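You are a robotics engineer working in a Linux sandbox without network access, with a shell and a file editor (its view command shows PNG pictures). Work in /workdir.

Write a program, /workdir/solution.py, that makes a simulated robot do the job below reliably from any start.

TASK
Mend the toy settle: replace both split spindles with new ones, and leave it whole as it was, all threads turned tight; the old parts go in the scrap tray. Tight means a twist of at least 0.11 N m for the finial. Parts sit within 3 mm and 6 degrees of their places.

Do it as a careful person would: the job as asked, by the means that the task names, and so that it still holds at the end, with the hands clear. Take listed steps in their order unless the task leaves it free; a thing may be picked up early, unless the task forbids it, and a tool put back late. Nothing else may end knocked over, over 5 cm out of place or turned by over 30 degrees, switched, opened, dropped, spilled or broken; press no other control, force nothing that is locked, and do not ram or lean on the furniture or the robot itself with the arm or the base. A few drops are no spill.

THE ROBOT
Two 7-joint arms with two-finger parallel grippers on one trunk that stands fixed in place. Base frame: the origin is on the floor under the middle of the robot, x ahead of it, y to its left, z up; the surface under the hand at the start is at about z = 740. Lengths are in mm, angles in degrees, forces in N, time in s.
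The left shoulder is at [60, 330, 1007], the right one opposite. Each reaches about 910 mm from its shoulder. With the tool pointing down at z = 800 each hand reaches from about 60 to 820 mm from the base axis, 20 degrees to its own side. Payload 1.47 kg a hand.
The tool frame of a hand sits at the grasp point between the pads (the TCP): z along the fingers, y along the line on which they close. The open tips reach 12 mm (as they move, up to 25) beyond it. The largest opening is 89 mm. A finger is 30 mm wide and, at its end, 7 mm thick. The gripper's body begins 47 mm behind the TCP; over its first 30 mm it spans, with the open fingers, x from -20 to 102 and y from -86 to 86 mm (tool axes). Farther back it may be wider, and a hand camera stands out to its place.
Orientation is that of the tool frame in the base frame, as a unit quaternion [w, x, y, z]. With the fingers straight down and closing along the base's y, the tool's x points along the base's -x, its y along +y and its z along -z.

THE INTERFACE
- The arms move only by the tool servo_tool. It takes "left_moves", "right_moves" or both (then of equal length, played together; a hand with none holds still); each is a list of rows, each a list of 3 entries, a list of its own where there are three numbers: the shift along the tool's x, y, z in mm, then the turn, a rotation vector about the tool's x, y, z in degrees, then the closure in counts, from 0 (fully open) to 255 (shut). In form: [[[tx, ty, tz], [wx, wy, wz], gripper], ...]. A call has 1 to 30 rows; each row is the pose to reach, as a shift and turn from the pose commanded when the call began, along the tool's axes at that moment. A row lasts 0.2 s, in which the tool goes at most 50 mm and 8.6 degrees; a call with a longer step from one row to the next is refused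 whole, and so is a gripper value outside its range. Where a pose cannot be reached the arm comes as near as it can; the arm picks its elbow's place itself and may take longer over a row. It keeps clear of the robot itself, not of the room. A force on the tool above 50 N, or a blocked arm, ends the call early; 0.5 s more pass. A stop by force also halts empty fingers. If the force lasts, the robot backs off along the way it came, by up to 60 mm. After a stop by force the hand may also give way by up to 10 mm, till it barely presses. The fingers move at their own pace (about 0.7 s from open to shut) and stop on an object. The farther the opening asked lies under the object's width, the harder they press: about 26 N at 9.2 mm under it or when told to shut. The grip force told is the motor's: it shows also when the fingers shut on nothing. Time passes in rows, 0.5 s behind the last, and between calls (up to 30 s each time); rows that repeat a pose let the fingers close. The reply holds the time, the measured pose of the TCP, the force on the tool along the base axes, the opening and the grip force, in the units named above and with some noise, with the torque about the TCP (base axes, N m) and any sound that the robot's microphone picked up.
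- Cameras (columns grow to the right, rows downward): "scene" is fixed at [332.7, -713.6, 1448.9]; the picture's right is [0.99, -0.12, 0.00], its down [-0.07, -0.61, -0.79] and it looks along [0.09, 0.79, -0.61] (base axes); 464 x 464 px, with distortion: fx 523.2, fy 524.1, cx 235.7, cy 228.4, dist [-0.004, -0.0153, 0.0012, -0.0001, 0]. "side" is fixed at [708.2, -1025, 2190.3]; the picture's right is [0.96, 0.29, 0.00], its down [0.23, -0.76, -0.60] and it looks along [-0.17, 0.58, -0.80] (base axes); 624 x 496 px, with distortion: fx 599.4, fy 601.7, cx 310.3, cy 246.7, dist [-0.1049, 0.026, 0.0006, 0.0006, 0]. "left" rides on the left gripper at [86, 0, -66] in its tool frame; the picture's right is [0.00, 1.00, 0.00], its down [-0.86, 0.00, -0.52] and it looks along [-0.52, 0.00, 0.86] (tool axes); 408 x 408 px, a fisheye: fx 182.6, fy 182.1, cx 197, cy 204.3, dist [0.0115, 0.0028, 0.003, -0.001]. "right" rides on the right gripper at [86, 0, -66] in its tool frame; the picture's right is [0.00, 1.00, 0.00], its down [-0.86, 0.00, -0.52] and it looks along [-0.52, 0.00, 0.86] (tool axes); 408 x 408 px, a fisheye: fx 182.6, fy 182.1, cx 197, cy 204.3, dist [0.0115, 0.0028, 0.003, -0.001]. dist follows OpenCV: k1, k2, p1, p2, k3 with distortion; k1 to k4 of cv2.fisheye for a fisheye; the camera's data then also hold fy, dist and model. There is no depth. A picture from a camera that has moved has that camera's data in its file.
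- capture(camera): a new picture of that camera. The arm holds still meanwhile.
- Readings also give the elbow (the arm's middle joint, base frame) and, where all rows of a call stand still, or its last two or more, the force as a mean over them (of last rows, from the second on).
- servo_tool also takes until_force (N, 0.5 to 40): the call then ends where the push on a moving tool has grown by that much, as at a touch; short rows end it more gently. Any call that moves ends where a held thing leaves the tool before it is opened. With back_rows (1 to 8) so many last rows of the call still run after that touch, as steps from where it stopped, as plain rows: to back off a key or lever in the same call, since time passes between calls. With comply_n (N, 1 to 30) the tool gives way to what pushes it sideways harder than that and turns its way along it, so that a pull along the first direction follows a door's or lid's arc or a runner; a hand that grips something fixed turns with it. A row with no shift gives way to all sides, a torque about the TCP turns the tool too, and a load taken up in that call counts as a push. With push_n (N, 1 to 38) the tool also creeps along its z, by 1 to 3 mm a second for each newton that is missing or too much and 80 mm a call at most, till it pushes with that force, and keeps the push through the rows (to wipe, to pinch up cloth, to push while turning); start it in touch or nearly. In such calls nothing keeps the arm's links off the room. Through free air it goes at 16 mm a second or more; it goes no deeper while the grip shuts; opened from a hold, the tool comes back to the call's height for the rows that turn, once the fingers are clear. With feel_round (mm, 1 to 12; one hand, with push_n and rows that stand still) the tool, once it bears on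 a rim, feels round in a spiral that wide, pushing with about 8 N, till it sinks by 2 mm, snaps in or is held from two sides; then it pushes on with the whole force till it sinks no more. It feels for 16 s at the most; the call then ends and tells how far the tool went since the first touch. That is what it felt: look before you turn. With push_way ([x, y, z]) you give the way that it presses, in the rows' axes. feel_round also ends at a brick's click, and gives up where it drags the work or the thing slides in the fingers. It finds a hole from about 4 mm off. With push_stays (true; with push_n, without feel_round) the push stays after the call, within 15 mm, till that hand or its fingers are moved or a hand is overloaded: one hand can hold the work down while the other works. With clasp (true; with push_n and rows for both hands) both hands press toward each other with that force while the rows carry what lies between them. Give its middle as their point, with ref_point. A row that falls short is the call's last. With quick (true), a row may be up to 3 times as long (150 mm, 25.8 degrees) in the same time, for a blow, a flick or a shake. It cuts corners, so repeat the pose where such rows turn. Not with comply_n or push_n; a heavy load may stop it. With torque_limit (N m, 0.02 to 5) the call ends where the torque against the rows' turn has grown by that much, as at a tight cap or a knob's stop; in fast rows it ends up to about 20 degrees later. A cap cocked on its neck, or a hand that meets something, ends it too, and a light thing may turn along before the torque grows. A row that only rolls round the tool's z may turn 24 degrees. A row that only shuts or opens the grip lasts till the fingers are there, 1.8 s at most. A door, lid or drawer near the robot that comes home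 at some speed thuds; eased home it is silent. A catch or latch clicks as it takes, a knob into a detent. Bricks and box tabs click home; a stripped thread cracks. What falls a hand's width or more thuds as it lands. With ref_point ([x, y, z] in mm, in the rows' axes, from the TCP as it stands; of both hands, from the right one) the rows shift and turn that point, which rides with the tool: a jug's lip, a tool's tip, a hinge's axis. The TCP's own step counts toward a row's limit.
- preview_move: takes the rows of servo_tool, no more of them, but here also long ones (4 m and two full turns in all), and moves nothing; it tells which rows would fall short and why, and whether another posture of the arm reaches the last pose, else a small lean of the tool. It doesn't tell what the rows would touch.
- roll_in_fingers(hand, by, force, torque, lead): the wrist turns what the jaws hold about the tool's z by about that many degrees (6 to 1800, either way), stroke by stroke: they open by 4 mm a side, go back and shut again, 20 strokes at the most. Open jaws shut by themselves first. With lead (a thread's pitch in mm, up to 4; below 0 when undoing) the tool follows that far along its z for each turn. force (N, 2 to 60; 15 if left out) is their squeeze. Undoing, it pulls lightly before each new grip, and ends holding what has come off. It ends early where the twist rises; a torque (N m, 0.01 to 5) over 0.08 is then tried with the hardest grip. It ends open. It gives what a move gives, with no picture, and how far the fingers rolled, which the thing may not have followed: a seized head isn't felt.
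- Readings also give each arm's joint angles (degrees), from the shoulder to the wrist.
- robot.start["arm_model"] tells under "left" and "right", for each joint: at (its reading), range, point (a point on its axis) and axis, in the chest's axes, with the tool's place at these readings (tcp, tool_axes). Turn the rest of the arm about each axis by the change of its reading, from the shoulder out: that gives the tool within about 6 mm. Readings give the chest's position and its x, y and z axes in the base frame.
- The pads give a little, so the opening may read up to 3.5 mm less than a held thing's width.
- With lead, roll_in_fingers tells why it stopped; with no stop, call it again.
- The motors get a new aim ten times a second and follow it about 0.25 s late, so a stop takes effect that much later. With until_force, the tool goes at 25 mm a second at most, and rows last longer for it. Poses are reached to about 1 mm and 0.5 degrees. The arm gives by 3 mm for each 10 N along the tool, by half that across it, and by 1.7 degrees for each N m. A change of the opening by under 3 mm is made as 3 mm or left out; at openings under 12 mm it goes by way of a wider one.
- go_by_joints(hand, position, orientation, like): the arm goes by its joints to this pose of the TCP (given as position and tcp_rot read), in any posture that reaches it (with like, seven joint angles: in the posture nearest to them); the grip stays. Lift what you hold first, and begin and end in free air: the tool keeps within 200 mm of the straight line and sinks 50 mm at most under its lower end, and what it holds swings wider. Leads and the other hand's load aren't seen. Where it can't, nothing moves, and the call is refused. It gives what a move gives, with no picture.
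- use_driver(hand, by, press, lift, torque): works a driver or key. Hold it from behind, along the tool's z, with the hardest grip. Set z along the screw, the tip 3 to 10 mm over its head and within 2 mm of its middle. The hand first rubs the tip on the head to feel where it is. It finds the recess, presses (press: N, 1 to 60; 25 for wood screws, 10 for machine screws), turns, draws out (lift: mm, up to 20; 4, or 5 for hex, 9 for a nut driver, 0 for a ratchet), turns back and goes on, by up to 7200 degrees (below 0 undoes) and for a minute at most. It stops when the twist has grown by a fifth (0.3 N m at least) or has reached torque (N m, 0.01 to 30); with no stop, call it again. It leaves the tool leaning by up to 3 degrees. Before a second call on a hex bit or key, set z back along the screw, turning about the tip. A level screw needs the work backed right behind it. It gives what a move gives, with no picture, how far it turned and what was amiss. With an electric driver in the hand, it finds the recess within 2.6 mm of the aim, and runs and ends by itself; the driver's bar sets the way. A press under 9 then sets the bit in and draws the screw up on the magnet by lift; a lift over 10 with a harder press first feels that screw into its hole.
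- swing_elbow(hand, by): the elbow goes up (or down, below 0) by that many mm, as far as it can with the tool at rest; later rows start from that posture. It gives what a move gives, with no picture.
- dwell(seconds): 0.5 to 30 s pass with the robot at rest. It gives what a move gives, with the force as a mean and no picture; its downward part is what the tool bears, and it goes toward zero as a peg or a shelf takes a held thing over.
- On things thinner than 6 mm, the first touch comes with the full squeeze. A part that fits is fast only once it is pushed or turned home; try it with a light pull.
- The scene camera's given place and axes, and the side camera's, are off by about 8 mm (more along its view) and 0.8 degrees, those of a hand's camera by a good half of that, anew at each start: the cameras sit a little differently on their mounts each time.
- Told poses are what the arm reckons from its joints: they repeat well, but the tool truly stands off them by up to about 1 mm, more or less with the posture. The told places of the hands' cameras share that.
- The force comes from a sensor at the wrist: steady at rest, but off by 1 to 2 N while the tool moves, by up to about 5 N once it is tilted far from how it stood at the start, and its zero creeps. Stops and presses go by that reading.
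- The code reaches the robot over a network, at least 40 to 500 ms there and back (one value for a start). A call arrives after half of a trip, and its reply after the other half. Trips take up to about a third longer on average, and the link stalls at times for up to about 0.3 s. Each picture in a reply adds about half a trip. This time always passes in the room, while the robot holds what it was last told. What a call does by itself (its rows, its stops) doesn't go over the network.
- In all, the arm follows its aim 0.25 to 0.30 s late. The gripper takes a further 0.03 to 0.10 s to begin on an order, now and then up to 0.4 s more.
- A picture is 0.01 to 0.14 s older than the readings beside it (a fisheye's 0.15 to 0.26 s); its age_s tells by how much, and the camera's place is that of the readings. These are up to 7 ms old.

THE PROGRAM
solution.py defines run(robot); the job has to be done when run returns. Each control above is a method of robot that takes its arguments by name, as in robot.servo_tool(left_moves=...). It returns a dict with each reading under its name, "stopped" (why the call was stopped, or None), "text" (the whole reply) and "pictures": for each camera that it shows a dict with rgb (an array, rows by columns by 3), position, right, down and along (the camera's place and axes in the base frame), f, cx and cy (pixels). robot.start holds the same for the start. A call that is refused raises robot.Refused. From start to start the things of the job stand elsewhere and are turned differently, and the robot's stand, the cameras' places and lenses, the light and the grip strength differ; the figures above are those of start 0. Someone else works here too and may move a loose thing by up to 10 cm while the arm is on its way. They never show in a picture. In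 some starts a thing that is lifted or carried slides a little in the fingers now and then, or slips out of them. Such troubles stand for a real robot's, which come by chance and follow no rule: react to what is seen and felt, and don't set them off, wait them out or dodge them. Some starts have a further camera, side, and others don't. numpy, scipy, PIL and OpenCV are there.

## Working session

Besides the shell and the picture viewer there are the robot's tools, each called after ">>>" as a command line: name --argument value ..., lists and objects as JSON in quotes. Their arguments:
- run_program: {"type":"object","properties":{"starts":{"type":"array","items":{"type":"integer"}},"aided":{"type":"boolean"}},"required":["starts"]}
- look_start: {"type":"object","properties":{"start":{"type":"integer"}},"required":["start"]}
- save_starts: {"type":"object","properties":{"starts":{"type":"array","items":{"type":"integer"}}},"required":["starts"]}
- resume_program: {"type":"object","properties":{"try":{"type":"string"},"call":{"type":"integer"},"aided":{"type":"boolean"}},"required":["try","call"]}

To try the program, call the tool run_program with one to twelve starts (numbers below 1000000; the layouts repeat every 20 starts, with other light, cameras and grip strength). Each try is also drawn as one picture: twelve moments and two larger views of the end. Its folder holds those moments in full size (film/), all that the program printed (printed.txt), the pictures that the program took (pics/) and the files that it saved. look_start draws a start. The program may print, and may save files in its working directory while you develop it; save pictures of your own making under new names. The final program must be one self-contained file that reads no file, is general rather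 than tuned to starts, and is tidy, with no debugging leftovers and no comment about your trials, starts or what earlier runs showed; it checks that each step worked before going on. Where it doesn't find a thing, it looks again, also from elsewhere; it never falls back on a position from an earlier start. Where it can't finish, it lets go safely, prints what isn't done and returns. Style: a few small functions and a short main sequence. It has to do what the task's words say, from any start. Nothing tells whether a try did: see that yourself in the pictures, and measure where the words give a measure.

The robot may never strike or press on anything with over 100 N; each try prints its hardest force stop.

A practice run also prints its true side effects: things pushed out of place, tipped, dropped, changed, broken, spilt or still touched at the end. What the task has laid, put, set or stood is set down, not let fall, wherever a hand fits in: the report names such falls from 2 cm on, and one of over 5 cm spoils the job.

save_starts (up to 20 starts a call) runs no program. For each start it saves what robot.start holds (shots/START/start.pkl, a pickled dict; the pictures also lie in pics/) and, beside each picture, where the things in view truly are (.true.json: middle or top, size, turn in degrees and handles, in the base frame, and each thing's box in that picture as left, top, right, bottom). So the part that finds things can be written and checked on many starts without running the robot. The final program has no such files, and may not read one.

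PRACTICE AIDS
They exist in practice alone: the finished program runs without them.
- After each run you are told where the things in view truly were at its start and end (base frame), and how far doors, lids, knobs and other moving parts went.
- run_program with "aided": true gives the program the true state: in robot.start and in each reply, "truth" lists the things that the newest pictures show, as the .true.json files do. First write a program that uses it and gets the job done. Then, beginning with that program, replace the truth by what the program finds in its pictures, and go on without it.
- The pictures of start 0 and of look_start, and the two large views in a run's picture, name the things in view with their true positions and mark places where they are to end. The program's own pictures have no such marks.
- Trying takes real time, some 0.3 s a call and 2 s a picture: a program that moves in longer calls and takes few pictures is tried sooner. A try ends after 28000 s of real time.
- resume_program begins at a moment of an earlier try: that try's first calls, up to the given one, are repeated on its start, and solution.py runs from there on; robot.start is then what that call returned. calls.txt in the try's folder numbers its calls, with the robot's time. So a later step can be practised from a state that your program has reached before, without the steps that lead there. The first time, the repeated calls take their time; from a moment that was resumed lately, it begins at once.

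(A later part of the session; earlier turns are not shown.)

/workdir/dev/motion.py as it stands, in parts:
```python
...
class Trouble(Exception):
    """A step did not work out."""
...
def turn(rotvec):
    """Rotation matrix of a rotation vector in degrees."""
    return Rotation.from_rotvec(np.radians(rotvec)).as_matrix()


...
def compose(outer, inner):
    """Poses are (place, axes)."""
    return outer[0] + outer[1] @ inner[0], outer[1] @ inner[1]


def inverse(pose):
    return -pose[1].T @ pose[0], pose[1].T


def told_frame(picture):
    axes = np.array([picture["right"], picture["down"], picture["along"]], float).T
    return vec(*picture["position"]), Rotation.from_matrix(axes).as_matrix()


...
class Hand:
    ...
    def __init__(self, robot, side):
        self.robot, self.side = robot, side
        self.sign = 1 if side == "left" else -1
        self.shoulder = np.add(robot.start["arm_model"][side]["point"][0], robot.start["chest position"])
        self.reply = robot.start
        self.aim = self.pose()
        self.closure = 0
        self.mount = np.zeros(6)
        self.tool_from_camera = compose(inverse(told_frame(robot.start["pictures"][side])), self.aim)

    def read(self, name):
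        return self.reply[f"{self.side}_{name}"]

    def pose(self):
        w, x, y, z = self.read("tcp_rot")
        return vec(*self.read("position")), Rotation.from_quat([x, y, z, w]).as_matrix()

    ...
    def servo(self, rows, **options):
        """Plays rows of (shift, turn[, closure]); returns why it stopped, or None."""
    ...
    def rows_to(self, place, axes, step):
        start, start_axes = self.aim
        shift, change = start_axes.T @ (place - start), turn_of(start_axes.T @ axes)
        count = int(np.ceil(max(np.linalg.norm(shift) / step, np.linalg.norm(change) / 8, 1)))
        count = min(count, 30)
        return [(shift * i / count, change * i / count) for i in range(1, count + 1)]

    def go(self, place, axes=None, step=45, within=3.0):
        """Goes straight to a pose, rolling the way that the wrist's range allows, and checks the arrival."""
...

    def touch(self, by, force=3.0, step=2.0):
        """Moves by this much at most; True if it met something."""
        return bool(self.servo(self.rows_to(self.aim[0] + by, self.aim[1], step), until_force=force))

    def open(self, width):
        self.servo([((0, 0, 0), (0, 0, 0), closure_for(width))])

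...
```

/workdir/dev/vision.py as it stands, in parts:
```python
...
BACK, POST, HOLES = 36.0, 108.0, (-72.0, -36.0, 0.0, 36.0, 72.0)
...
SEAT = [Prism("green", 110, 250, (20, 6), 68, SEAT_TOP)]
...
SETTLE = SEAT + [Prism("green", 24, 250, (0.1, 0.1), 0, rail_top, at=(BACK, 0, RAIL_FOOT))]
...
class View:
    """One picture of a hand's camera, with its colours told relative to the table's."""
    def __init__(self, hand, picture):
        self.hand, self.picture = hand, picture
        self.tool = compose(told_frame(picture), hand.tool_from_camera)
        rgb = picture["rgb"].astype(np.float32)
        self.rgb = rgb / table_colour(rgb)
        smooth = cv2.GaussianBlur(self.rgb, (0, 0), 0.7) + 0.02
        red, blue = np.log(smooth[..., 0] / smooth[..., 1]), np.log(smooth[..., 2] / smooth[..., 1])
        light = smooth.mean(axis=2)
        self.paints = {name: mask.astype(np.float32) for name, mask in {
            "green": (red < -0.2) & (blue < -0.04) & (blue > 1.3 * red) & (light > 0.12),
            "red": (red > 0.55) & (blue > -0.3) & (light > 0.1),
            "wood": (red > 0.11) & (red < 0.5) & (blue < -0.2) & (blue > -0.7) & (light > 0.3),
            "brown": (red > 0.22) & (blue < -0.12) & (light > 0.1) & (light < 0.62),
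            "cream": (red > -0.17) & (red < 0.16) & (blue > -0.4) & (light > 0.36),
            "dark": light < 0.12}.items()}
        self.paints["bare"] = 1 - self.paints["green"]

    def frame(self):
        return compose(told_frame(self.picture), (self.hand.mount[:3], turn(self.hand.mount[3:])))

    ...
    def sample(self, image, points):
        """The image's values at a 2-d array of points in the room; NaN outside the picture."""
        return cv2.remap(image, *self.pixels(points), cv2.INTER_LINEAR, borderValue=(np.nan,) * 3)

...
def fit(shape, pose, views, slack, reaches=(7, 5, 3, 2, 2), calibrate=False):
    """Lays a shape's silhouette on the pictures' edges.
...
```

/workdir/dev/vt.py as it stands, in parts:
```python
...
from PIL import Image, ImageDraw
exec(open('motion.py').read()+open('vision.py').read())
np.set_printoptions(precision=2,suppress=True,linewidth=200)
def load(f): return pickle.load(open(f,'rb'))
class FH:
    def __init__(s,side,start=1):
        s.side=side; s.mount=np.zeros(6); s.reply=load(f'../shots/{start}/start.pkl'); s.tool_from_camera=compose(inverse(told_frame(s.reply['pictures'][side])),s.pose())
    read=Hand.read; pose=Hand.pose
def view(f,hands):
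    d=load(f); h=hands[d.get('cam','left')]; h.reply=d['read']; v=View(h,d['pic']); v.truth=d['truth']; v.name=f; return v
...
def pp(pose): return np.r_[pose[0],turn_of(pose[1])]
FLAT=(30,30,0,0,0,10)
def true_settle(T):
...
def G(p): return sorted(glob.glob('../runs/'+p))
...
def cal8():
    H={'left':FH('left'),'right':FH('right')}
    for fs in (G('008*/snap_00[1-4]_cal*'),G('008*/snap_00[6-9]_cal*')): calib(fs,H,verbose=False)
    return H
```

View /workdir/v/a.png

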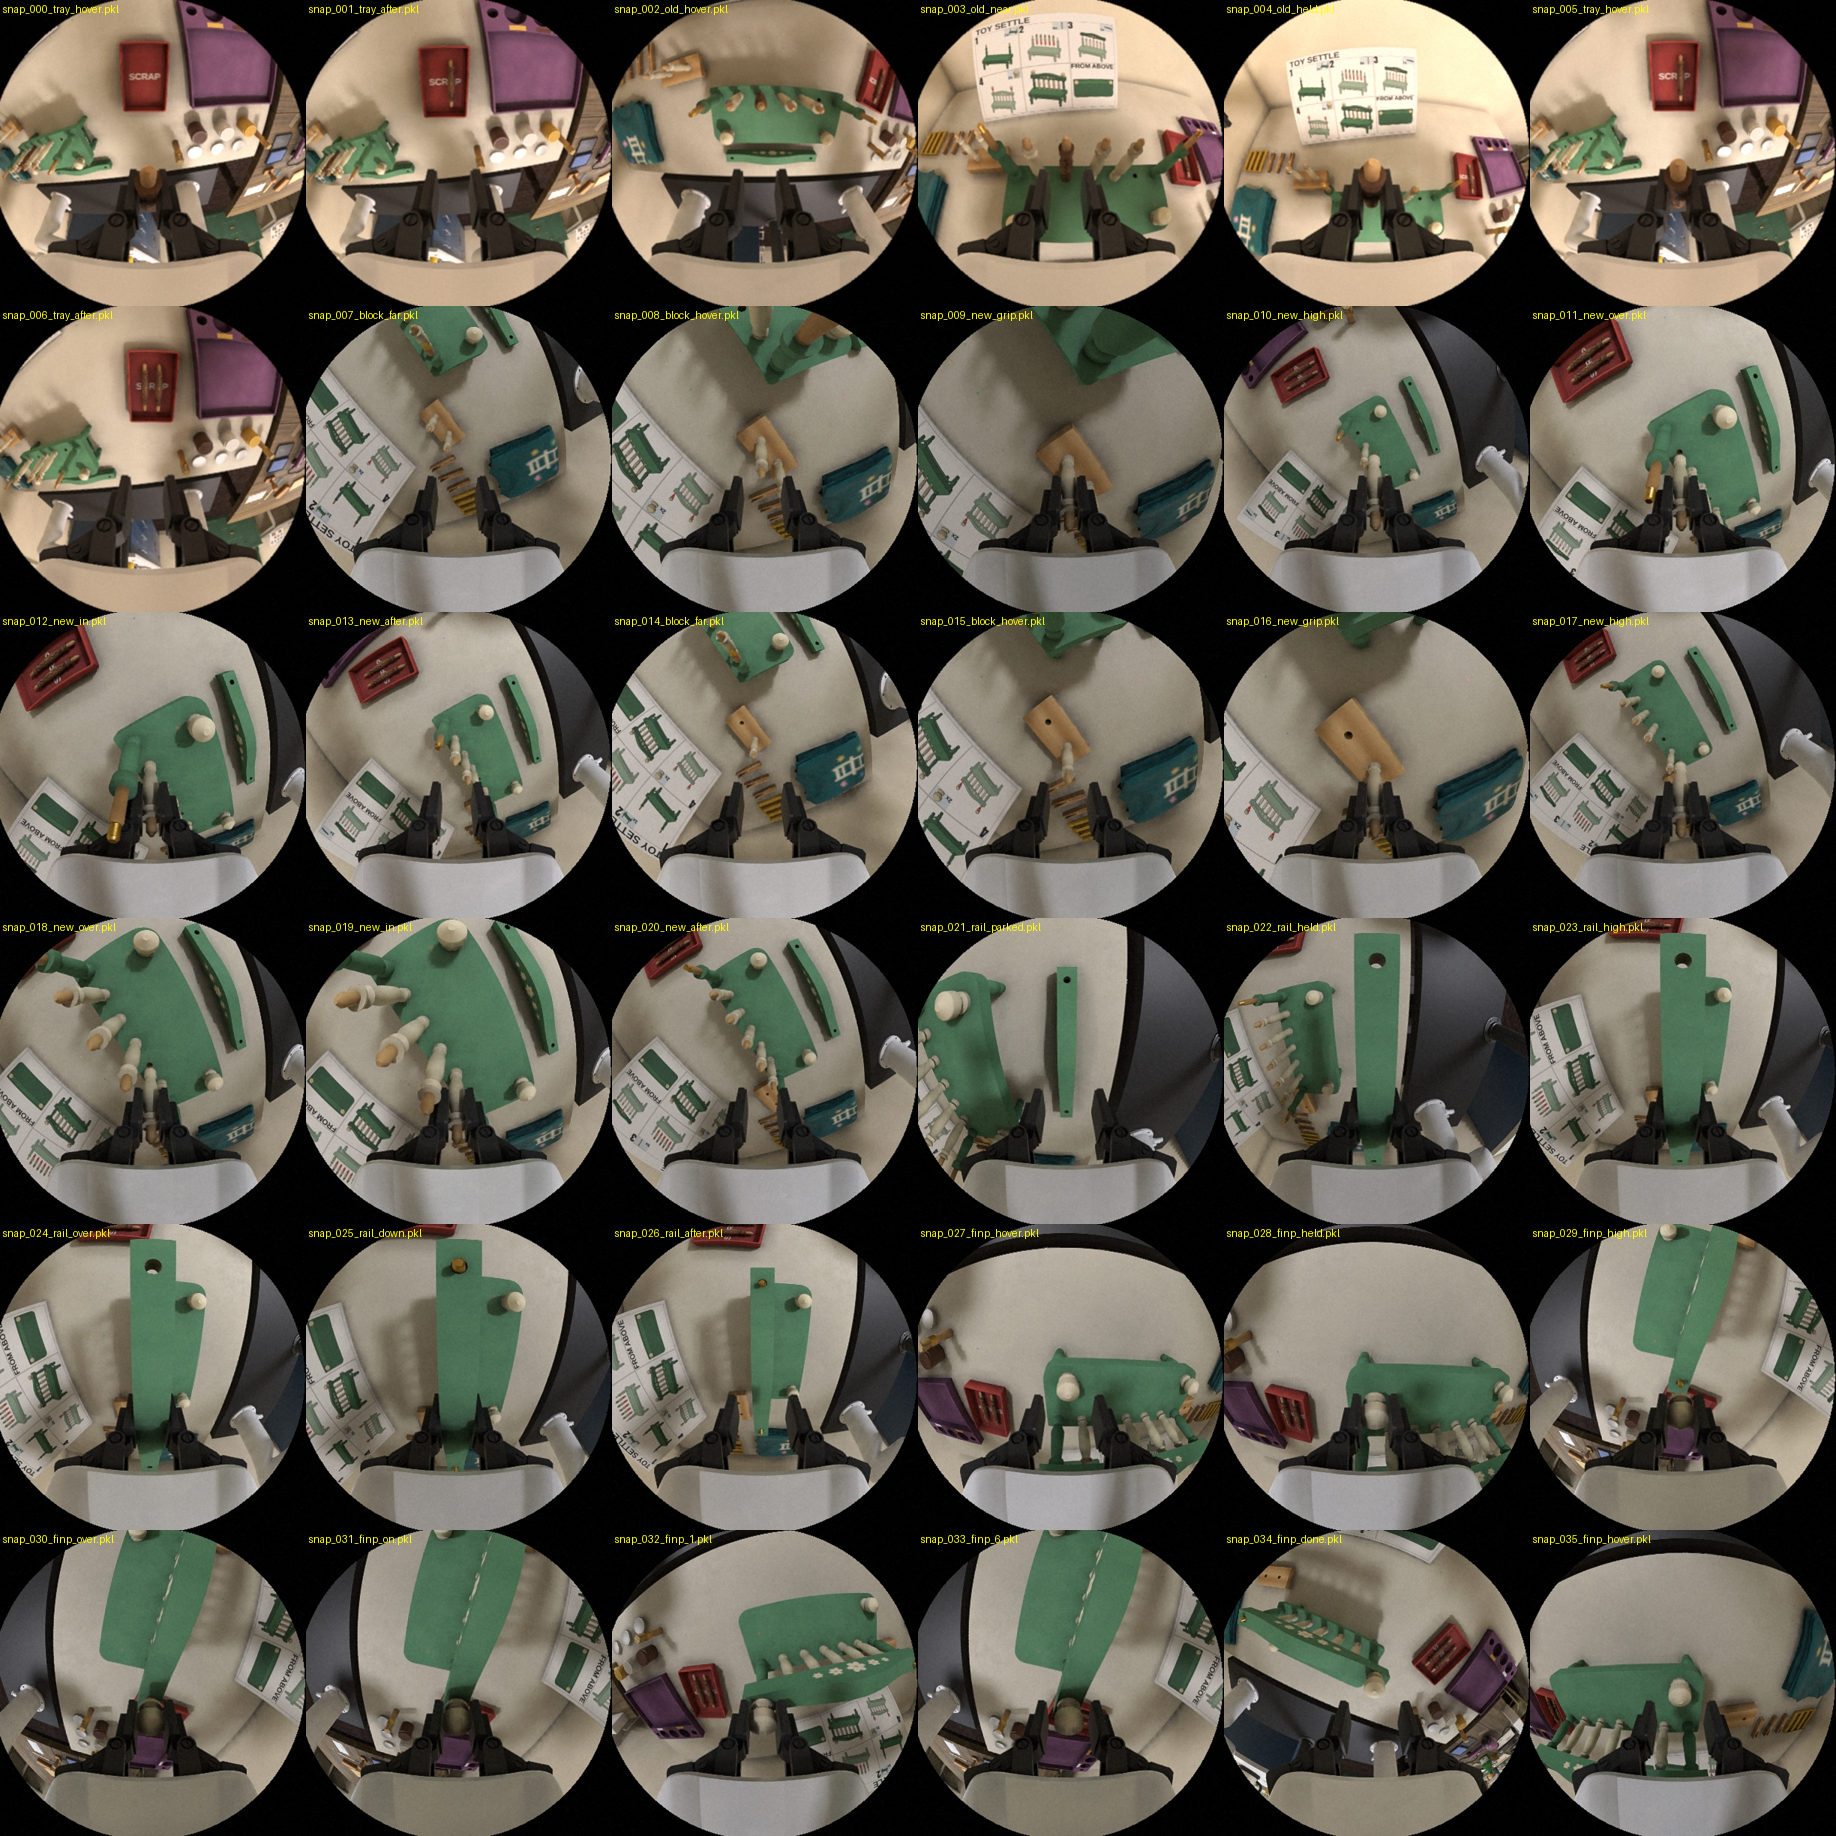

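```bash
cd /workdir; cat dev/t7.py dev/t8.py dev/t6.py; tail -n 60 runs/009_start1/printed.txt | cut -c1-330; python3 - <<'E'
import pickle,glob,json
d=pickle.load(open('runs/009_start1/snap_000_tray_hover.pkl','rb'))
print({k:v for k,v in d['pic'].items() if k!='rgb'})
print(d['read']['text'])
for i in range(20):
    T=json.load(open(glob.glob(f'shots/{i}/pics/*scene*.true.json')[0]))
    T=T if isinstance(T,list) else T.get('things',T)
    s=pickle.load(open(f'shots/{i}/start.pkl','rb'))
    print(i,[(t['name'][:8],t['centre'],t['yaw']) for t in T if t['name'] in('toy settle seat','spindle block','scrap tray')],s['chest position'],s['left_position'],s['right_position'])
E
```

```text
from vt import *
from st1 import truth
for s in range(20):
    T=truth(s); out=''
    for side in ('left','right'):
        h=FH(side,s); v=View(h,h.reply['pictures'][side])
        if s<3: print(side,h.tool_from_camera[0],turn_of(h.tool_from_camera[1]),inverse(h.tool_from_camera)[0],h.reply['pictures'][side]['right'])
        t=true_settle(T); t0=time.time()
        C=candidates(v,'green',SEAT_TOP,(110,250),(450,50),350,np.arange(-40,41,10))
        R=sorted([fit(SETTLE,c,[v],FLAT) for c in C],key=lambda r:-r[1])
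        out+=' | %s %s %.2f (%s) %.2fs'%(side[0],(pp(R[0][0])-pp(t))[[0,1,5]].round(0),R[0][1],' '.join('%.2f'%r[1] for r in R[1:]),time.time()-t0) if R else ' | none'
    print(s,out)
from vt import *
H={'left':FH('left'),'right':FH('right')}
for f in G('008*/snap*')[:22]+G('009*/snap_02[1-4]*')+G('007*/snap_00[0-9]*'):
    v=view(f,H); c=compose(inverse(v.hand.pose()),told_frame(v.picture)); print(f[8:30],v.hand.side[0],c[0],turn_of(c[1]),v.picture['position'],v.picture.get('age_s'))
print(v.picture['right'],v.picture['along'])
from vt import *
H=cal8(); ims=[]
def tp(t,z): return (vec(*t['centre'][:2],z),turn([0,0,t['yaw']+90]))
for f in G('008*/snap_000*')+G('009*/snap_00[789]*')+G('009*/snap_01[456]*'):
    v=view(f,H); t=tp(things(v,'spindle block')[0],740)
    t0=time.time(); C=candidates(v,'wood',26,(56,110),t[0]+[30,-40,0],170,np.arange(-90,90,10)); t1=time.time()-t0
    R=[fit(BLOCK,c,[v],FLAT) for c in C]; print(f[8:],round(t1,2),[(list((pp(q)-pp(t))[[0,1,5]].round(1)),round(float(s),2)) for q,s in R])
    q,s=fit(BLOCK,t,[v],FLAT); print('    ',(pp(q)-pp(t))[[0,1,5]],s); ims.append(zoom(v,[(BLOCK,q)],q[0]+[0,0,26],half=60,S=4))
for f in G('008*/snap_005*')+G('009*/snap_00[0156]*'):
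    v=view(f,H); t=tp(things(v,'scrap tray')[0],740)
    t0=time.time(); C=candidates(v,'red',30,(160,100),t[0]+[30,-40,0],170,np.arange(-90,90,10)); t1=time.time()-t0
    R=[fit(TRAY,c,[v],FLAT) for c in C]; print(f[8:],round(t1,2),[(list((pp(q)-pp(t))[[0,1,5]].round(1)),round(float(s),2)) for q,s in R])
    q,s=fit(TRAY,t,[v],FLAT); print('    ',(pp(q)-pp(t))[[0,1,5]],s); ims.append(zoom(v,[(TRAY,q)],q[0]+[0,0,26],half=60,S=4))
for f in G('008*/snap_020*')+G('009*/snap_021*')+G('009*/snap_02[234]*'):
    v=view(f,H); x=things(v,'crest rail')[0]; t=tp(x,x['centre'][2]-20)
    q,s=fit(RAIL,t,[v],FLAT if x['centre'][2]<800 else (4,2,4,4,2,2)); print(f[8:],(pp(q)-pp(t)),s, q[0]-v.tool[0])
    if '_020' not in f: ims.append(overlay(v,[(RAIL,q)],S=2,crop=(80,0,320,340)).resize((480,680)).crop((0,0,480,480)))
sheet(ims,4)
rail down t 348.1 [446.2, 40.6, 942.2] F [0.3, -0.1, 0.0] T [-0.02, 0.0, 0.03] w 24.2 27.5 el [117.7, 286.0, 1296.1] J [37.5, 4.0, -0.7, 116.4, 0.1, 59.7, -53.3] stopped in row 23 (left hand): the force on the tool changed
    toy sett [410.0, 41.0, 841.0] -90.0 0; cream sp [446.0, 113.0, 867.0] -90.0 0; cream sp [446.0, 77.0, 867.0] -84.0 0; cream sp [446.0, 41.0, 867.0] -90.0 0; cream sp [446.0, 5.0, 867.0] -90.0 0; cream sp [446.0, -31.0, 867.0] -84.0 0; crest ra [446.0, 41.0, 928.0] -90.0 0; finial [376.0, 136.0, 844.0] -153.0 0; finial [376.0
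    toy sett [410.0, 41.0, 841.0] -90.0 0; cream sp [446.0, 113.0, 867.0] -90.0 0; cream sp [446.0, 77.0, 867.0] -84.0 0; cream sp [446.0, 41.0, 867.0] -90.0 0; cream sp [446.0, 5.0, 867.0] -90.0 0; cream sp [446.0, -31.0, 867.0] -84.0 0; crest ra [446.0, 41.0, 928.0] -90.0 0; finial [376.0, 136.0, 844.0] -153.0 0; finial [376.0
    toy sett [410.0, 41.0, 841.0] -90.0 0; finial [376.0, 136.0, 844.0] -153.0 0; finial [446.0, -67.0, 963.0] 141.0 0
finial on t 368.5 [446.2, -67.4, 971.6] F [0.8, 0.2, 1.1] T [-0.03, 0.08, 0.0] w 24.6 28.0 el [155.0, 239.1, 1274.0] J [41.9, 16.1, 4.4, 95.8, -1.2, 68.1, 150.7] stopped in row 9 (left hand): the force on the tool changed 
    toy sett [411.0, 41.0, 841.0] -90.0 0; finial [376.0, 135.0, 844.0] -153.0 0; finial [446.0, -68.0, 956.0] 141.0 0
first t 372.1 [445.6, -66.7, 970.7] F [0.1, 0.0, -2.3] T [-0.02, -0.02, 0.0] w 24.6 27.8 el [188.1, 269.1, 1269.2] J [11.5, 19.9, 40.2, 96.0, -13.5, 69.0, -140.9] 
(array([ 0.2,  0.3, -2.3]), array([-0.03,  0.04, -0.01]))
(array([ 0.3,  0.5, -3.8]), array([-0.13,  0.1 ,  0.  ]))
    toy sett [411.0, 40.0, 842.0] -90.0 0; finial [377.0, 135.0, 844.0] -154.0 0; finial [446.0, -68.0, 956.0] -159.0 0
stroke t 388.6 [446.0, -66.8, 970.6] F [0.7, 0.1, 0.6] T [-0.02, 0.08, 0.0] w 37.8 0.1 el [153.0, 240.0, 1275.1] J [42.3, 15.7, 4.0, 96.7, -1.0, 67.3, 150.8] 
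stroke t 396.2 [446.2, -67.2, 969.8] F [0.6, 0.0, 0.5] T [-0.01, 0.06, 0.0] w 38.2 0.0 el [153.8, 239.0, 1274.1] J [42.4, 15.9, 3.9, 96.3, -1.1, 67.6, 151.1] 
stroke t 403.8 [446.2, -67.4, 968.5] F [0.6, 0.3, 0.5] T [-0.04, 0.08, 0.0] w 37.8 0.0 el [154.0, 238.9, 1273.9] J [42.5, 16.0, 3.7, 96.5, -1.0, 67.3, 151.0] 
stroke t 411.4 [446.5, -67.6, 968.2] F [0.5, -0.5, 1.1] T [0.05, 0.05, 0.01] w 37.8 0.1 el [154.9, 238.0, 1274.0] J [42.6, 16.3, 3.7, 96.1, -1.0, 67.7, 151.1] 
stroke t 418.9 [446.0, -67.3, 966.8] F [0.4, 0.0, 0.4] T [-0.01, 0.04, 0.01] w 38.2 0.0 el [154.8, 239.0, 1274.0] J [42.4, 16.1, 3.7, 96.6, -0.8, 67.2, 150.8] 
    toy sett [411.0, 41.0, 841.0] -91.0 0; finial [377.0, 137.0, 844.0] -154.0 0; finial [446.0, -67.0, 951.0] 141.0 0
slow t 432.3 [445.4, -67.0, 966.6] F [0.6, 0.5, -0.7] T [-0.03, 0.06, 0.01] w 24.6 28.3 el [168.0, 251.9, 1273.0] J [28.0, 16.9, 20.5, 96.6, -6.3, 67.5, 4.3] 
134.20991727649616 (array([ 0.5,  0.7, -0.6]), array([ 0.02,  0.07, -0.01]))
slow t 444.1 [445.6, -67.6, 966.8] F [0.5, -0.4, 0.4] T [0.03, 0.02, 0.0] w 24.6 27.4 el [188.2, 268.8, 1268.9] J [11.6, 20.0, 40.0, 96.5, -13.5, 68.3, -140.7] 
-15.710497246979784 (array([ 0.6, -0.1,  0.2]), array([-0.05,  0.06,  0.02]))
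slow t 455.2 [445.6, -67.8, 966.5] F [0.5, 0.2, 0.5] T [-0.07, 0.06, -0.02] w 24.6 28.1 el [158.9, 243.1, 1274.1] J [37.6, 16.3, 9.5, 96.5, -2.8, 67.3, 99.7] stopped in row 12 (left hand): the torque grew by the amount
231.95142931801217 (array([0.3, 0.3, 0.7]), array([-0.06,  0.03, -0.01]))
tight 231.95142931801217 [0.3 0.3 0.5] [-0.07  0.03 -0.01]
tight 228.81845741725857 [0.5 0.2 0.6] [-0.06  0.05  0.  ]
tight 225.8010008946442 [0.3 0.4 0.5] [-0.07  0.01  0.02]
tight 222.89184559738192 [0.7 0.2 0.7] [-0.03  0.07  0.02]
tight 219.88153327611187 [0.7 0.1 0.8] [-0.03  0.07  0.03]
tight 216.93621260384543 [0.2 0.  0.8] [-0.08  0.01  0.04]
tight 213.94442419119542 [0.2 0.4 0.6] [-0.05  0.05  0.05]
tight 210.81981663886538 [0.5 0.5 1.1] [0.03 0.06 0.04]
    toy sett [411.0, 40.0, 841.0] -91.0 0; cream sp [448.0, 112.0, 867.0] -91.0 0; cream sp [447.0, 76.0, 867.0] -85.0 0; cream sp [446.0, 40.0, 867.0] -91.0 0; cream sp [446.0, 4.0, 867.0] -91.0 0; cream sp [445.0, -32.0, 867.0] -85.0 0; crest ra [446.0, 40.0, 928.0] -91.0 0; finial [378.0, 136.0, 844.0] -154.0 0; finial [445.0
    toy sett [411.0, 40.0, 841.0] -91.0 0; finial [448.0, 149.0, 962.0] 156.0 0; finial [445.0, -68.0, 950.0] 127.0 0
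finial on t 496.9 [448.1, 148.1, 972.4] F [0.4, 0.3, 0.5] T [-0.07, 0.08, 0.0] w 24.6 28.4 el [25.2, 104.1, 1197.1] J [-68.6, -53.0, 70.9, 120.7, 49.3, 85.1, 110.9] stopped in row 10 (left hand): the force on the tool changed
    toy sett [411.0, 41.0, 841.0] -91.0 0; finial [448.0, 148.0, 956.0] 156.0 0; finial [445.0, -68.0, 950.0] 127.0 0
first t 500.6 [448.6, 148.7, 971.5] F [1.1, 0.2, -3.2] T [-0.02, 0.06, 0.01] w 24.6 28.1 el [55.0, 290.1, 1302.0] J [-20.3, -11.0, 42.8, 124.8, 8.5, 63.3, -156.9] 
(array([ 0.6,  0.4, -3. ]), array([-0.04,  0.09, -0.01]))
(array([ 0.5, -0.7, -4.4]), array([0.08, 0.12, 0.01]))
    toy sett [411.0, 42.0, 842.0] -91.0 0; finial [448.0, 149.0, 956.0] -143.0 0; finial [445.0, -67.0, 950.0] 127.0 0
stroke t 516.6 [448.5, 148.3, 970.9] F [0.9, 0.0, 0.1] T [-0.01, 0.12, 0.01] w 38.2 0.1 el [22.9, 106.7, 1201.1] J [-68.0, -51.9, 71.2, 121.1, 48.6, 83.9, 111.8] 
stroke t 524.2 [448.5, 147.5, 970.6] F [0.9, -0.1, 0.5] T [0.0, 0.12, 0.0] w 37.8 0.0 el [23.0, 109.1, 1202.9] J [-67.8, -51.4, 71.4, 121.1, 48.2, 83.5, 112.2] 
stroke t 532.2 [447.8, 147.5, 969.1] F [0.6, 0.3, 0.4] T [-0.05, 0.08, 0.01] w 37.8 0.0 el [23.1, 111.0, 1205.0] J [-67.5, -50.8, 71.6, 121.2, 47.8, 83.1, 112.5] 
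stroke t 540.0 [448.3, 147.6, 968.5] F [0.8, 0.2, 0.1] T [-0.04, 0.11, 0.0] w 38.2 0.0 el [22.9, 111.9, 1206.9] J [-67.4, -50.3, 71.9, 121.2, 47.4, 82.6, 112.7] 
stroke t 548.0 [448.2, 147.4, 968.3] F [0.9, -0.1, 0.1] T [-0.02, 0.11, 0.01] w 37.8 0.1 el [23.9, 115.0, 1210.0] J [-67.1, -49.5, 72.0, 121.3, 46.9, 82.1, 113.0] 
    toy sett [410.0, 42.0, 841.0] -91.0 0; finial [448.0, 149.0, 951.0] 156.0 0; finial [443.0, -67.0, 950.0] 127.0 0
rolled t 575.1 [449.1, 148.9, 967.0] F [0.7, 0.5, 0.3] T [-0.08, 0.09, 0.01] w 35.9 0.0 el [59.2, 290.9, 1302.2] J [-20.5, -10.3, 43.2, 125.0, 8.0, 62.8, 7.8] the twist at the wrist rose to the torque asked for
1059.9]
right_tcp_rot: [0.001, 1.0, -0.001, 0.0]
right_ft_force: [0.9, 0.6, 0.5]
right_mean force: [0.78, 0.62, 0.56]
right_ft_torque: [-0.1, 0.13, 0.02]
right_gripper_width: 26.5
right_finger_force: 0.1
right_joint angles: [80.4, -42.7, -48.3, 122.7, -30.5, 89.0, 41.5]
right_elbow: [70.1, -507.0, 1245.8]
chest position: [0.1, -0.0, 1006.9]
chest axes: [[1.0, 0.0, 0.0], [0.0, 1.0, 0.0], [0.0, 0.0, 1.0]]
fingers rolled: 353.0
strokes: 4
stopped: the twist at the wrist rose to the torque asked for
    toy sett [410.0, 42.0, 841.0] -91.0 0; cream sp [448.0, 113.0, 867.0] -91.0 0; cream sp [447.0, 77.0, 867.0] -86.0 0; cream sp [446.0, 41.0, 867.0] -92.0 0; cream sp [445.0, 5.0, 867.0] -92.0 0; cream sp [444.0, -31.0, 867.0] -85.0 0; crest ra [446.0, 41.0, 928.0] -91.0 0; finial [449.0, 149.0, 950.0] 138.0 0; finial [443.0,
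{'position': array([ 571.6, -267. , 1071.9]), 'right': array([-0.1951, -0.9808, -0.0012]), 'down': array([-0.7441,  0.1473,  0.6518]), 'along': array([-0.639 ,  0.128 , -0.7585]), 'f': 182.6, 'cx': 197.0, 'cy': 204.3, 'fy': 182.1, 'dist': array([ 0.0115,  0.0028,  0.003 , -0.001 ]), 'model': 'fisheye', 'age_s': 0.161}
t: 243.4
left_position: [465.1, 300.3, 1060.1]
left_tcp_rot: [0.0, -0.706, 0.708, 0.0]
left_ft_force: [0.2, 0.2, 0.3]
left_ft_torque: [-0.02, 0.02, -0.01]
left_gripper_width: 44.9
left_finger_force: 0.1
left_joint angles: [34.6, -16.1, -26.4, 116.3, -7.2, 78.3, -79.6]
left_elbow: [44.1, 370.1, 1302.0]
right_position: [476.5, -247.4, 1020.4]
right_tcp_rot: [-0.009, 0.992, -0.097, -0.083]
right_ft_force: [0.5, 0.3, -0.6]
right_ft_torque: [-0.06, 0.08, 0.02]
right_gripper_width: 14.8
right_finger_force: 28.3
right_joint angles: [59.4, -4.3, -48.5, 109.9, 0.5, 81.8, 22.3]
right_elbow: [100.0, -339.0, 1301.9]
right joints allow a turn about the tool's z of: [150.0, -250.0]
chest position: [0.0, -0.0, 1006.9]
chest axes: [[1.0, 0.0, 0.0001], [0.0, 1.0, -0.0001], [-0.0001, 0.0001, 1.0]]
0 [('toy sett', [410.0, 40.0, 841.0], -90.0), ('spindle ', [490.0, 270.0, 753.0], -90.0), ('scrap tr', [517.0, -221.0, 755.0], -75.0)] [-0.1, -0.0, 1007.0] [348.5, 180.2, 1153.1] [365.4, -140.6, 1164.5]
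1 [('toy sett', [410.0, 40.0, 841.0], -90.0)] [0.1, -0.0, 1006.9] [346.1, 183.4, 1175.0] [370.8, -126.3, 1159.7]
2 [('toy sett', [410.0, 40.0, 841.0], -90.0), ('scrap tr', [540.0, -211.0, 755.0], -98.0)] [-0.0, 0.1, 1006.9] [342.8, 189.1, 1207.4] [378.5, -100.2, 1133.7]
3 [('toy sett', [410.0, 40.0, 841.0], -90.0), ('spindle ', [525.0, 256.0, 753.0], -84.0)] [-0.1, 0.1, 1006.8] [364.3, 145.0, 1122.9] [368.1, -132.6, 1164.0]
4 [('toy sett', [460.0, 40.0, 841.0], -90.0)] [0.1, 0.2, 1007.0] [362.0, 148.9, 1181.9] [361.7, -151.7, 1124.5]
5 [('toy sett', [410.0, 40.0, 841.0], -90.0), ('spindle ', [527.0, 255.0, 753.0], -93.0)] [-0.1, 0.1, 1007.0] [367.2, 136.3, 1138.6] [377.1, -103.8, 1169.8]
6 [('toy sett', [410.0, 90.0, 841.0], -90.0)] [-0.0, 0.1, 1007.2] [327.3, 215.1, 1212.7] [386.0, -64.5, 1216.6]
7 [('toy sett', [460.0, 40.0, 841.0], -90.0)] [-0.0, -0.0, 1007.1] [365.1, 141.2, 1191.5] [372.5, -121.5, 1210.8]
8 [('toy sett', [510.0, 40.0, 841.0], -90.0)] [0.1, -0.2, 1006.9] [342.1, 190.6, 1170.7] [364.6, -143.5, 1193.6]
9 [('toy sett', [410.0, 40.0, 841.0], -90.0), ('spindle ', [490.0, 270.0, 753.0], -90.0)] [-0.1, -0.0, 1007.0] [338.1, 198.3, 1154.9] [353.6, -169.1, 1181.8]
10 [('toy sett', [410.0, 40.0, 841.0], -90.0)] [-0.2, -0.1, 1007.0] [337.6, 198.4, 1215.7] [377.0, -106.1, 1182.3]
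11 [('toy sett', [410.0, 140.0, 841.0], -90.0)] [0.0, 0.1, 1007.2] [310.1, 239.4, 1192.6] [319.7, -20.5, 1208.5]
12 [('toy sett', [410.0, 40.0, 841.0], -90.0), ('spindle ', [507.0, 272.0, 753.0], -95.0), ('scrap tr', [519.0, -217.0, 755.0], -68.0)] [-0.1, -0.1, 1007.2] [348.7, 178.4, 1114.4] [355.4, -165.0, 1147.1]
13 [('toy sett', [410.0, 140.0, 841.0], -90.0), ('scrap tr', [563.0, -140.0, 755.0], -101.0)] [-0.0, -0.1, 1006.9] [303.2, 247.9, 1184.0] [386.3, -64.5, 1129.9]
14 [('toy sett', [410.0, 40.0, 841.0], -90.0), ('spindle ', [524.0, 247.0, 753.0], -86.0)] [-0.1, 0.0, 1006.7] [369.9, 128.4, 1114.7] [377.1, -104.8, 1184.3]
15 [('toy sett', [410.0, 40.0, 841.0], -90.0), ('spindle ', [529.0, 243.0, 753.0], -84.0)] [0.2, 0.1, 1006.9] [350.7, 173.8, 1125.3] [354.5, -166.7, 1165.7]
16 [('toy sett', [410.0, 40.0, 841.0], -90.0), ('spindle ', [523.0, 268.0, 753.0], -89.0)] [0.1, -0.2, 1007.0] [398.2, 236.0, 1112.4] [361.6, -150.2, 1168.7]
17 [('toy sett', [460.0, 140.0, 841.0], -90.0)] [0.1, 0.1, 1006.9] [326.3, 215.5, 1202.2] [380.5, -93.5, 1136.6]
18 [('toy sett', [410.0, 90.0, 841.0], -90.0), ('spindle ', [513.0, 321.0, 753.0], -91.0)] [0.0, 0.0, 1006.9] [437.5, 277.9, 1117.8] [382.4, -84.2, 1158.5]
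19 [('toy sett', [410.0, 40.0, 841.0], -90.0), ('spindle ', [519.0, 268.0, 753.0], -83.0)] [-0.1, 0.1, 1007.1] [359.5, 156.2, 1148.7] [359.4, -155.0, 1187.5]
```

```bash
cd /workdir/dev; python3 - <<'E'
import re
m=open('motion.py').read()
m=m.replace("""        self.tool_from_camera = compose(inverse(told_frame(robot.start["pictures"][side])), self.aim)
""","""        self.camera = compose(inverse(self.aim), told_frame(robot.start["pictures"][side]))
""")
m=m.replace('''    def touch(self, by''','''    def travel(self, place, axes=None):
        """Goes up, across and down."""
        level = max(self.aim[0][2], place[2])
        if level > self.aim[0][2] + 5:
            self.go((*self.aim[0][:2], level))
        if level > place[2] + 5:
            self.go((*place[:2], level), axes)
        self.go(place, axes)

    def ease(self, place, axes=None):
        """Goes slowly and exactly to a pose where nothing should be in the way."""
        axes = self.aim[1] if axes is None else axes
        if self.servo(self.rows_to(place, axes, 5), until_force=5):
            raise Trouble(f"the {self.side} hand was stopped: {self.reply['stopped']}")
        if np.linalg.norm(self.pose()[0] - place) > 0.6:
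            self.go(place, axes, within=0.6)

    def touch(self, by''')
m=m.replace('''    def open(self, width):''','''    def rest(self):
        """Stands still for a moment; returns the upward force on the tool."""
        self.reply = self.robot.dwell(seconds=0.5)
        return self.read("ft_force")[2]

    def look(self):
        self.rest()
        return View(self, self.robot.capture(camera=self.side)["pictures"][self.side])

    def open(self, width):''')
open('motion.py','w').write(m)
v=open('vision.py').read()
v=v.replace("""        self.tool = compose(told_frame(picture), hand.tool_from_camera)
""","""        self.tool = hand.pose()[0], told_frame(picture)[1] @ hand.camera[1].T
""")
v=v.replace("""        return compose(told_frame(self.picture), (self.hand.mount[:3], turn(self.hand.mount[3:])))""",
"""        return compose(compose(self.tool, self.hand.camera), (self.hand.mount[:3], turn(self.hand.mount[3:])))""")
open('vision.py','w').write(v)
t=open('vt.py').read()
t=t.replace("s.tool_from_camera=compose(inverse(told_frame(s.reply['pictures'][side])),s.pose())","s.camera=compose(inverse(s.pose()),told_frame(s.reply['pictures'][side]))")
open('vt.py','w').write(t)
E
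grep -n "dwell" ../runs/010_start2/log.txt | head -3 | cut -c1-400; python3 - <<'E'
import pickle
d=pickle.load(open('/workdir/runs/010_start2/snap_003_.pkl','rb')); print(d['read']['text']); print(list(d['read']))
E
cat > t10.py <<'E'
from vt import *
H=cal8()
fs=G('008*/snap_00[1-4]_cal*')+G('008*/snap_00[6-9]_cal*')
for f in fs:
    v=view(f,H); t=true_settle(v.truth); q,s=fit(SETTLE,t,[v],FLAT)
    P=np.array([[q[0]+q[1]@[BACK-6,y,z] for z in np.arange(100,150,2.)] for y in HOLES])
    c=v.sample(v.rgb,P); print(f[-14:],(pp(q)-pp(t))[[0,1,5]],round(s,2),np.log(np.median(c[...,0]/c[...,1],axis=1)),np.median(c.mean(2),axis=1))
for f in G('008*/snap_01*')+G('009*/snap_0*'):
    v=view(f,H); t=true_settle(v.truth)
    if t is None: continue
    r=[x for x in v.truth if x['name']=='crest rail']
    sh=SETTLE if (not r and '008' in f or r and r[0]['centre'][2]==928 or 'finp' in f) else SEAT
    q,s=fit(sh,t,[v],FLAT); print(f[8:],len(sh),(pp(q)-pp(t))[[0,1,5]],round(s,2))
E
python3 t10.py
```

```text
3:2 dwell {'seconds': 0.5} t=1.1 rt=2 l [342.8, 189.2, 1207.4] q[0.0, 0.0, 1.0, 0.0] F[-0.1, 0.0, 0.0] T[0.0, -0.02, 0.0] w88.9/0.1 el[19.0, 402.2, 1293.1] J[50.3, -25.8, -15.4, 100.1, -6.8, 104.7, -145.3] 
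4:2 dwell {'seconds': 0.5} t=1.1 rt=2 r [378.6, -100.1, 1133.7] q[0.0, 0.001, 1.0, 0.0] F[0.0, 0.0, 0.0] T[0.0, 0.0, 0.0] w88.9/0.2 el[47.9, -358.0, 1302.9] J[48.6, -15.5, -10.5, 105.3, -2.7, 89.9, -141.5] 
6:4 dwell {'seconds': 0.5} t=2.3 rt=3 l [342.8, 189.2, 1207.4] q[0.0, 0.0, 1.0, 0.0] F[-0.2, 0.1, 0.0] T[-0.01, -0.03, -0.01] w88.9/0.1 el[19.0, 402.2, 1293.1] J[50.3, -25.8, -15.4, 100.1, -6.8, 104.7, -145.3] 
t: 5.8
left_position: [439.9, 200.0, 1099.8]
left_tcp_rot: [0.0, -0.259, 0.966, 0.0]
left_ft_force: [-0.1, 0.1, -0.1]
left_mean force: [-0.1, 0.15, -0.1]
left_ft_torque: [-0.02, -0.03, 0.0]
left_gripper_width: 88.9
left_finger_force: 0.1
left_joint angles: [41.3, -15.6, -19.0, 110.3, -5.0, 84.5, -126.5]
left_elbow: [48.0, 362.8, 1303.2]
right_position: [378.6, -100.2, 1133.7]
right_tcp_rot: [0.0, 0.001, 1.0, 0.0]
right_ft_force: [-0.1, 0.0, -0.1]
right_mean force: [-0.11, 0.01, -0.05]
right_ft_torque: [-0.01, -0.02, 0.01]
right_gripper_width: 88.9
right_finger_force: 0.0
right_joint angles: [48.5, -15.5, -10.5, 105.3, -2.7, 89.9, -141.5]
right_elbow: [47.9, -358.0, 1302.9]
chest position: [-0.0, 0.1, 1006.9]
chest axes: [[1.0, 0.0, 0.0], [0.0, 1.0, 0.0], [0.0, 0.0, 1.0]]
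['stopped', 'text', 't', 'left_position', 'left_tcp_rot', 'left_ft_force', 'left_mean force', 'left_ft_torque', 'left_gripper_width', 'left_finger_force', 'left_joint angles', 'left_elbow', 'right_position', 'right_tcp_rot', 'right_ft_force', 'right_mean force', 'right_ft_torque', 'right_gripper_width', 'right_finger_force', 'right_joint angles', 'right_elbow', 'chest position', 'chest axes', 'truth']
ap_001_cal.pkl [ 0.88 -0.18 -0.13] 0.77 [ 0.3  -0.01 -0.    0.27 -0.02] [0.28 0.87 0.94 0.34 0.9 ]
ap_002_cal.pkl [ 0.51 -0.11 -0.2 ] 0.54 [-0.42 -0.41 -0.41 -0.42 -0.42] [0.67 0.49 0.38 0.58 0.61]
ap_003_cal.pkl [ 0.87 -0.31 -0.1 ] 0.53 [-0.38 -0.12 -0.04 -0.22 -0.2 ] [0.48 0.6  0.81 0.5  0.57]
ap_004_cal.pkl [ 0.5  -0.59 -0.24] 0.54 [-0.44 -0.44 -0.41 -0.35 -0.37] [0.62 0.69 0.71 0.72 0.53]
ap_006_cal.pkl [ 0.46 -0.5  -0.11] 0.79 [ 0.3   0.   -0.    0.3  -0.01] [0.3  0.87 0.89 0.29 0.88]
ap_007_cal.pkl [ 0.39 -0.49 -0.28] 0.52 [-0.46 -0.45 -0.44 -0.45 -0.45] [0.6  0.64 0.64 0.6  0.57]
ap_008_cal.pkl [ 0.49 -0.6  -0.22] 0.58 [-0.22 -0.35 -0.15 -0.36 -0.37] [0.42 0.42 0.48 0.4  0.42]
ap_009_cal.pkl [ 0.33 -0.54 -0.26] 0.57 [-0.18 -0.1  -0.12 -0.22 -0.2 ] [0.61 0.99 0.85 0.45 0.68]
008_start1/snap_010_fin_hover.pkl 2 [ 0.52 -0.44 -0.21] 0.73
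008_start1/snap_011_fin_at.pkl 2 [ 1.15 -0.76 -0.16] 0.72
008_start1/snap_012_fin_off.pkl 2 [ 0.69  0.18 -0.44] 0.55
008_start1/snap_013_fin_low.pkl 2 [ 0.71 -0.61 -0.28] 0.24
008_start1/snap_014_fin_hover.pkl 2 [-0.71 -0.61 -0.31] 0.74
008_start1/snap_015_fin_at.pkl 2 [ 0.65  0.11 -0.29] 0.72
008_start1/snap_016_fin_off.pkl 2 [-0.43 -0.1  -0.29] 0.49
008_start1/snap_017_fin_low.pkl 2 [-1.59 -0.71 -0.13] 0.43
008_start1/snap_018_rail_hover.pkl 2 [ 0.01 -0.04 -0.26] 0.6
008_start1/snap_019_rail_grip.pkl 2 [ 0.04 -0.14 -0.34] 0.5
009_start1/snap_000_tray_hover.pkl 1 [ 1.27 -9.98 -0.24] 0.45
009_start1/snap_001_tray_after.pkl 1 [ 1.41 -0.02 -0.09] 0.45
009_start1/snap_002_old_hover.pkl 1 [ 1.69 -1.17 -0.14] 0.82
009_start1/snap_003_old_near.pkl 1 [ 0.99  0.29 -0.11] 0.44
009_start1/snap_004_old_held.pkl 1 [-0.07 -1.01 -0.22] 0.37
009_start1/snap_005_tray_hover.pkl 1 [ 1.41 -9.84 -0.12] 0.45
009_start1/snap_006_tray_after.pkl 1 [ 2.   -8.75 -0.07] 0.46
009_start1/snap_007_block_far.pkl 1 [ 0.02 -0.18 -0.38] 0.82
009_start1/snap_008_block_hover.pkl 1 [-0.8  -0.23 -0.49] 0.89
009_start1/snap_009_new_grip.pkl 1 [ 0.17 -0.19 -0.27] 0.94
009_start1/snap_010_new_high.pkl 1 [ 0.84 -0.43 -0.31] 0.66
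009_start1/snap_011_new_over.pkl 1 [ 0.71 -0.31 -0.22] 0.58
009_start1/snap_012_new_in.pkl 1 [ 0.43 -0.41 -0.2 ] 0.59
009_start1/snap_013_new_after.pkl 1 [ 0.55 -0.45 -0.28] 0.6
009_start1/snap_014_block_far.pkl 1 [ 0.03 -0.95 -0.31] 0.8
009_start1/snap_015_block_hover.pkl 1 [-0.09  0.44 -0.17] 0.78
009_start1/snap_016_new_grip.pkl 1 [ 0.26  1.49 -0.25] 0.77
009_start1/snap_017_new_high.pkl 1 [ 0.31 -0.2  -0.31] 0.74
009_start1/snap_018_new_over.pkl 1 [ 0.36 -0.22 -0.26] 0.64
009_start1/snap_019_new_in.pkl 1 [ 0.36  0.11 -0.26] 0.62
009_start1/snap_020_new_after.pkl 1 [ 0.36  0.14 -0.27] 0.65
009_start1/snap_021_rail_parked.pkl 1 [-0.19 -0.91 -0.51] 0.58
009_start1/snap_022_rail_held.pkl 1 [-0.84  0.09 -0.46] 0.72
009_start1/snap_023_rail_high.pkl 1 [ 0.98 -0.03 -0.32] 0.35
009_start1/snap_024_rail_over.pkl 1 [ 0.29 -0.45 -0.3 ] 0.36
009_start1/snap_025_rail_down.pkl 2 [ 0.33 -0.66 -0.31] 0.5
009_start1/snap_026_rail_after.pkl 2 [-0.1   0.27 -0.32] 0.69
009_start1/snap_027_finp_hover.pkl 2 [ 0.83 -0.72 -0.25] 0.33
009_start1/snap_028_finp_held.pkl 2 [-0.1  -0.29 -0.38] 0.42
009_start1/snap_029_finp_high.pkl 2 [ 1.03 -0.4  -0.38] 0.53
009_start1/snap_030_finp_over.pkl 2 [ 0.98  0.34 -0.47] 0.52
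009_start1/snap_031_finp_on.pkl 2 [ 0.51 -0.23 -0.46] 0.51
009_start1/snap_032_finp_1.pkl 2 [ 0.24 -0.51 -0.39] 0.72
009_start1/snap_033_finp_6.pkl 2 [ 1.16 -0.04 -0.05] 0.5
009_start1/snap_034_finp_done.pkl 2 [ 0.65 -0.08 -0.03] 0.6
009_start1/snap_035_finp_hover.pkl 2 [-0.47 -1.    0.21] 0.49
009_start1/snap_036_finp_held.pkl 2 [-0.37 -0.86  0.13] 0.43
009_start1/snap_037_finp_high.pkl 2 [-0.   -0.96 -0.18] 0.5
009_start1/snap_038_finp_over.pkl 2 [-0.12 -1.06 -0.22] 0.53
009_start1/snap_039_finp_on.pkl 2 [-0.15 -0.9  -0.16] 0.53
009_start1/snap_040_finp_1.pkl 2 [0.16 0.08 0.  ] 0.74
009_start1/snap_041_finp_6.pkl 2 [-0.01 -0.86 -0.58] 0.42
009_start1/snap_042_finp_done.pkl 2 [-0.08 -0.03 -0.79] 0.56
```

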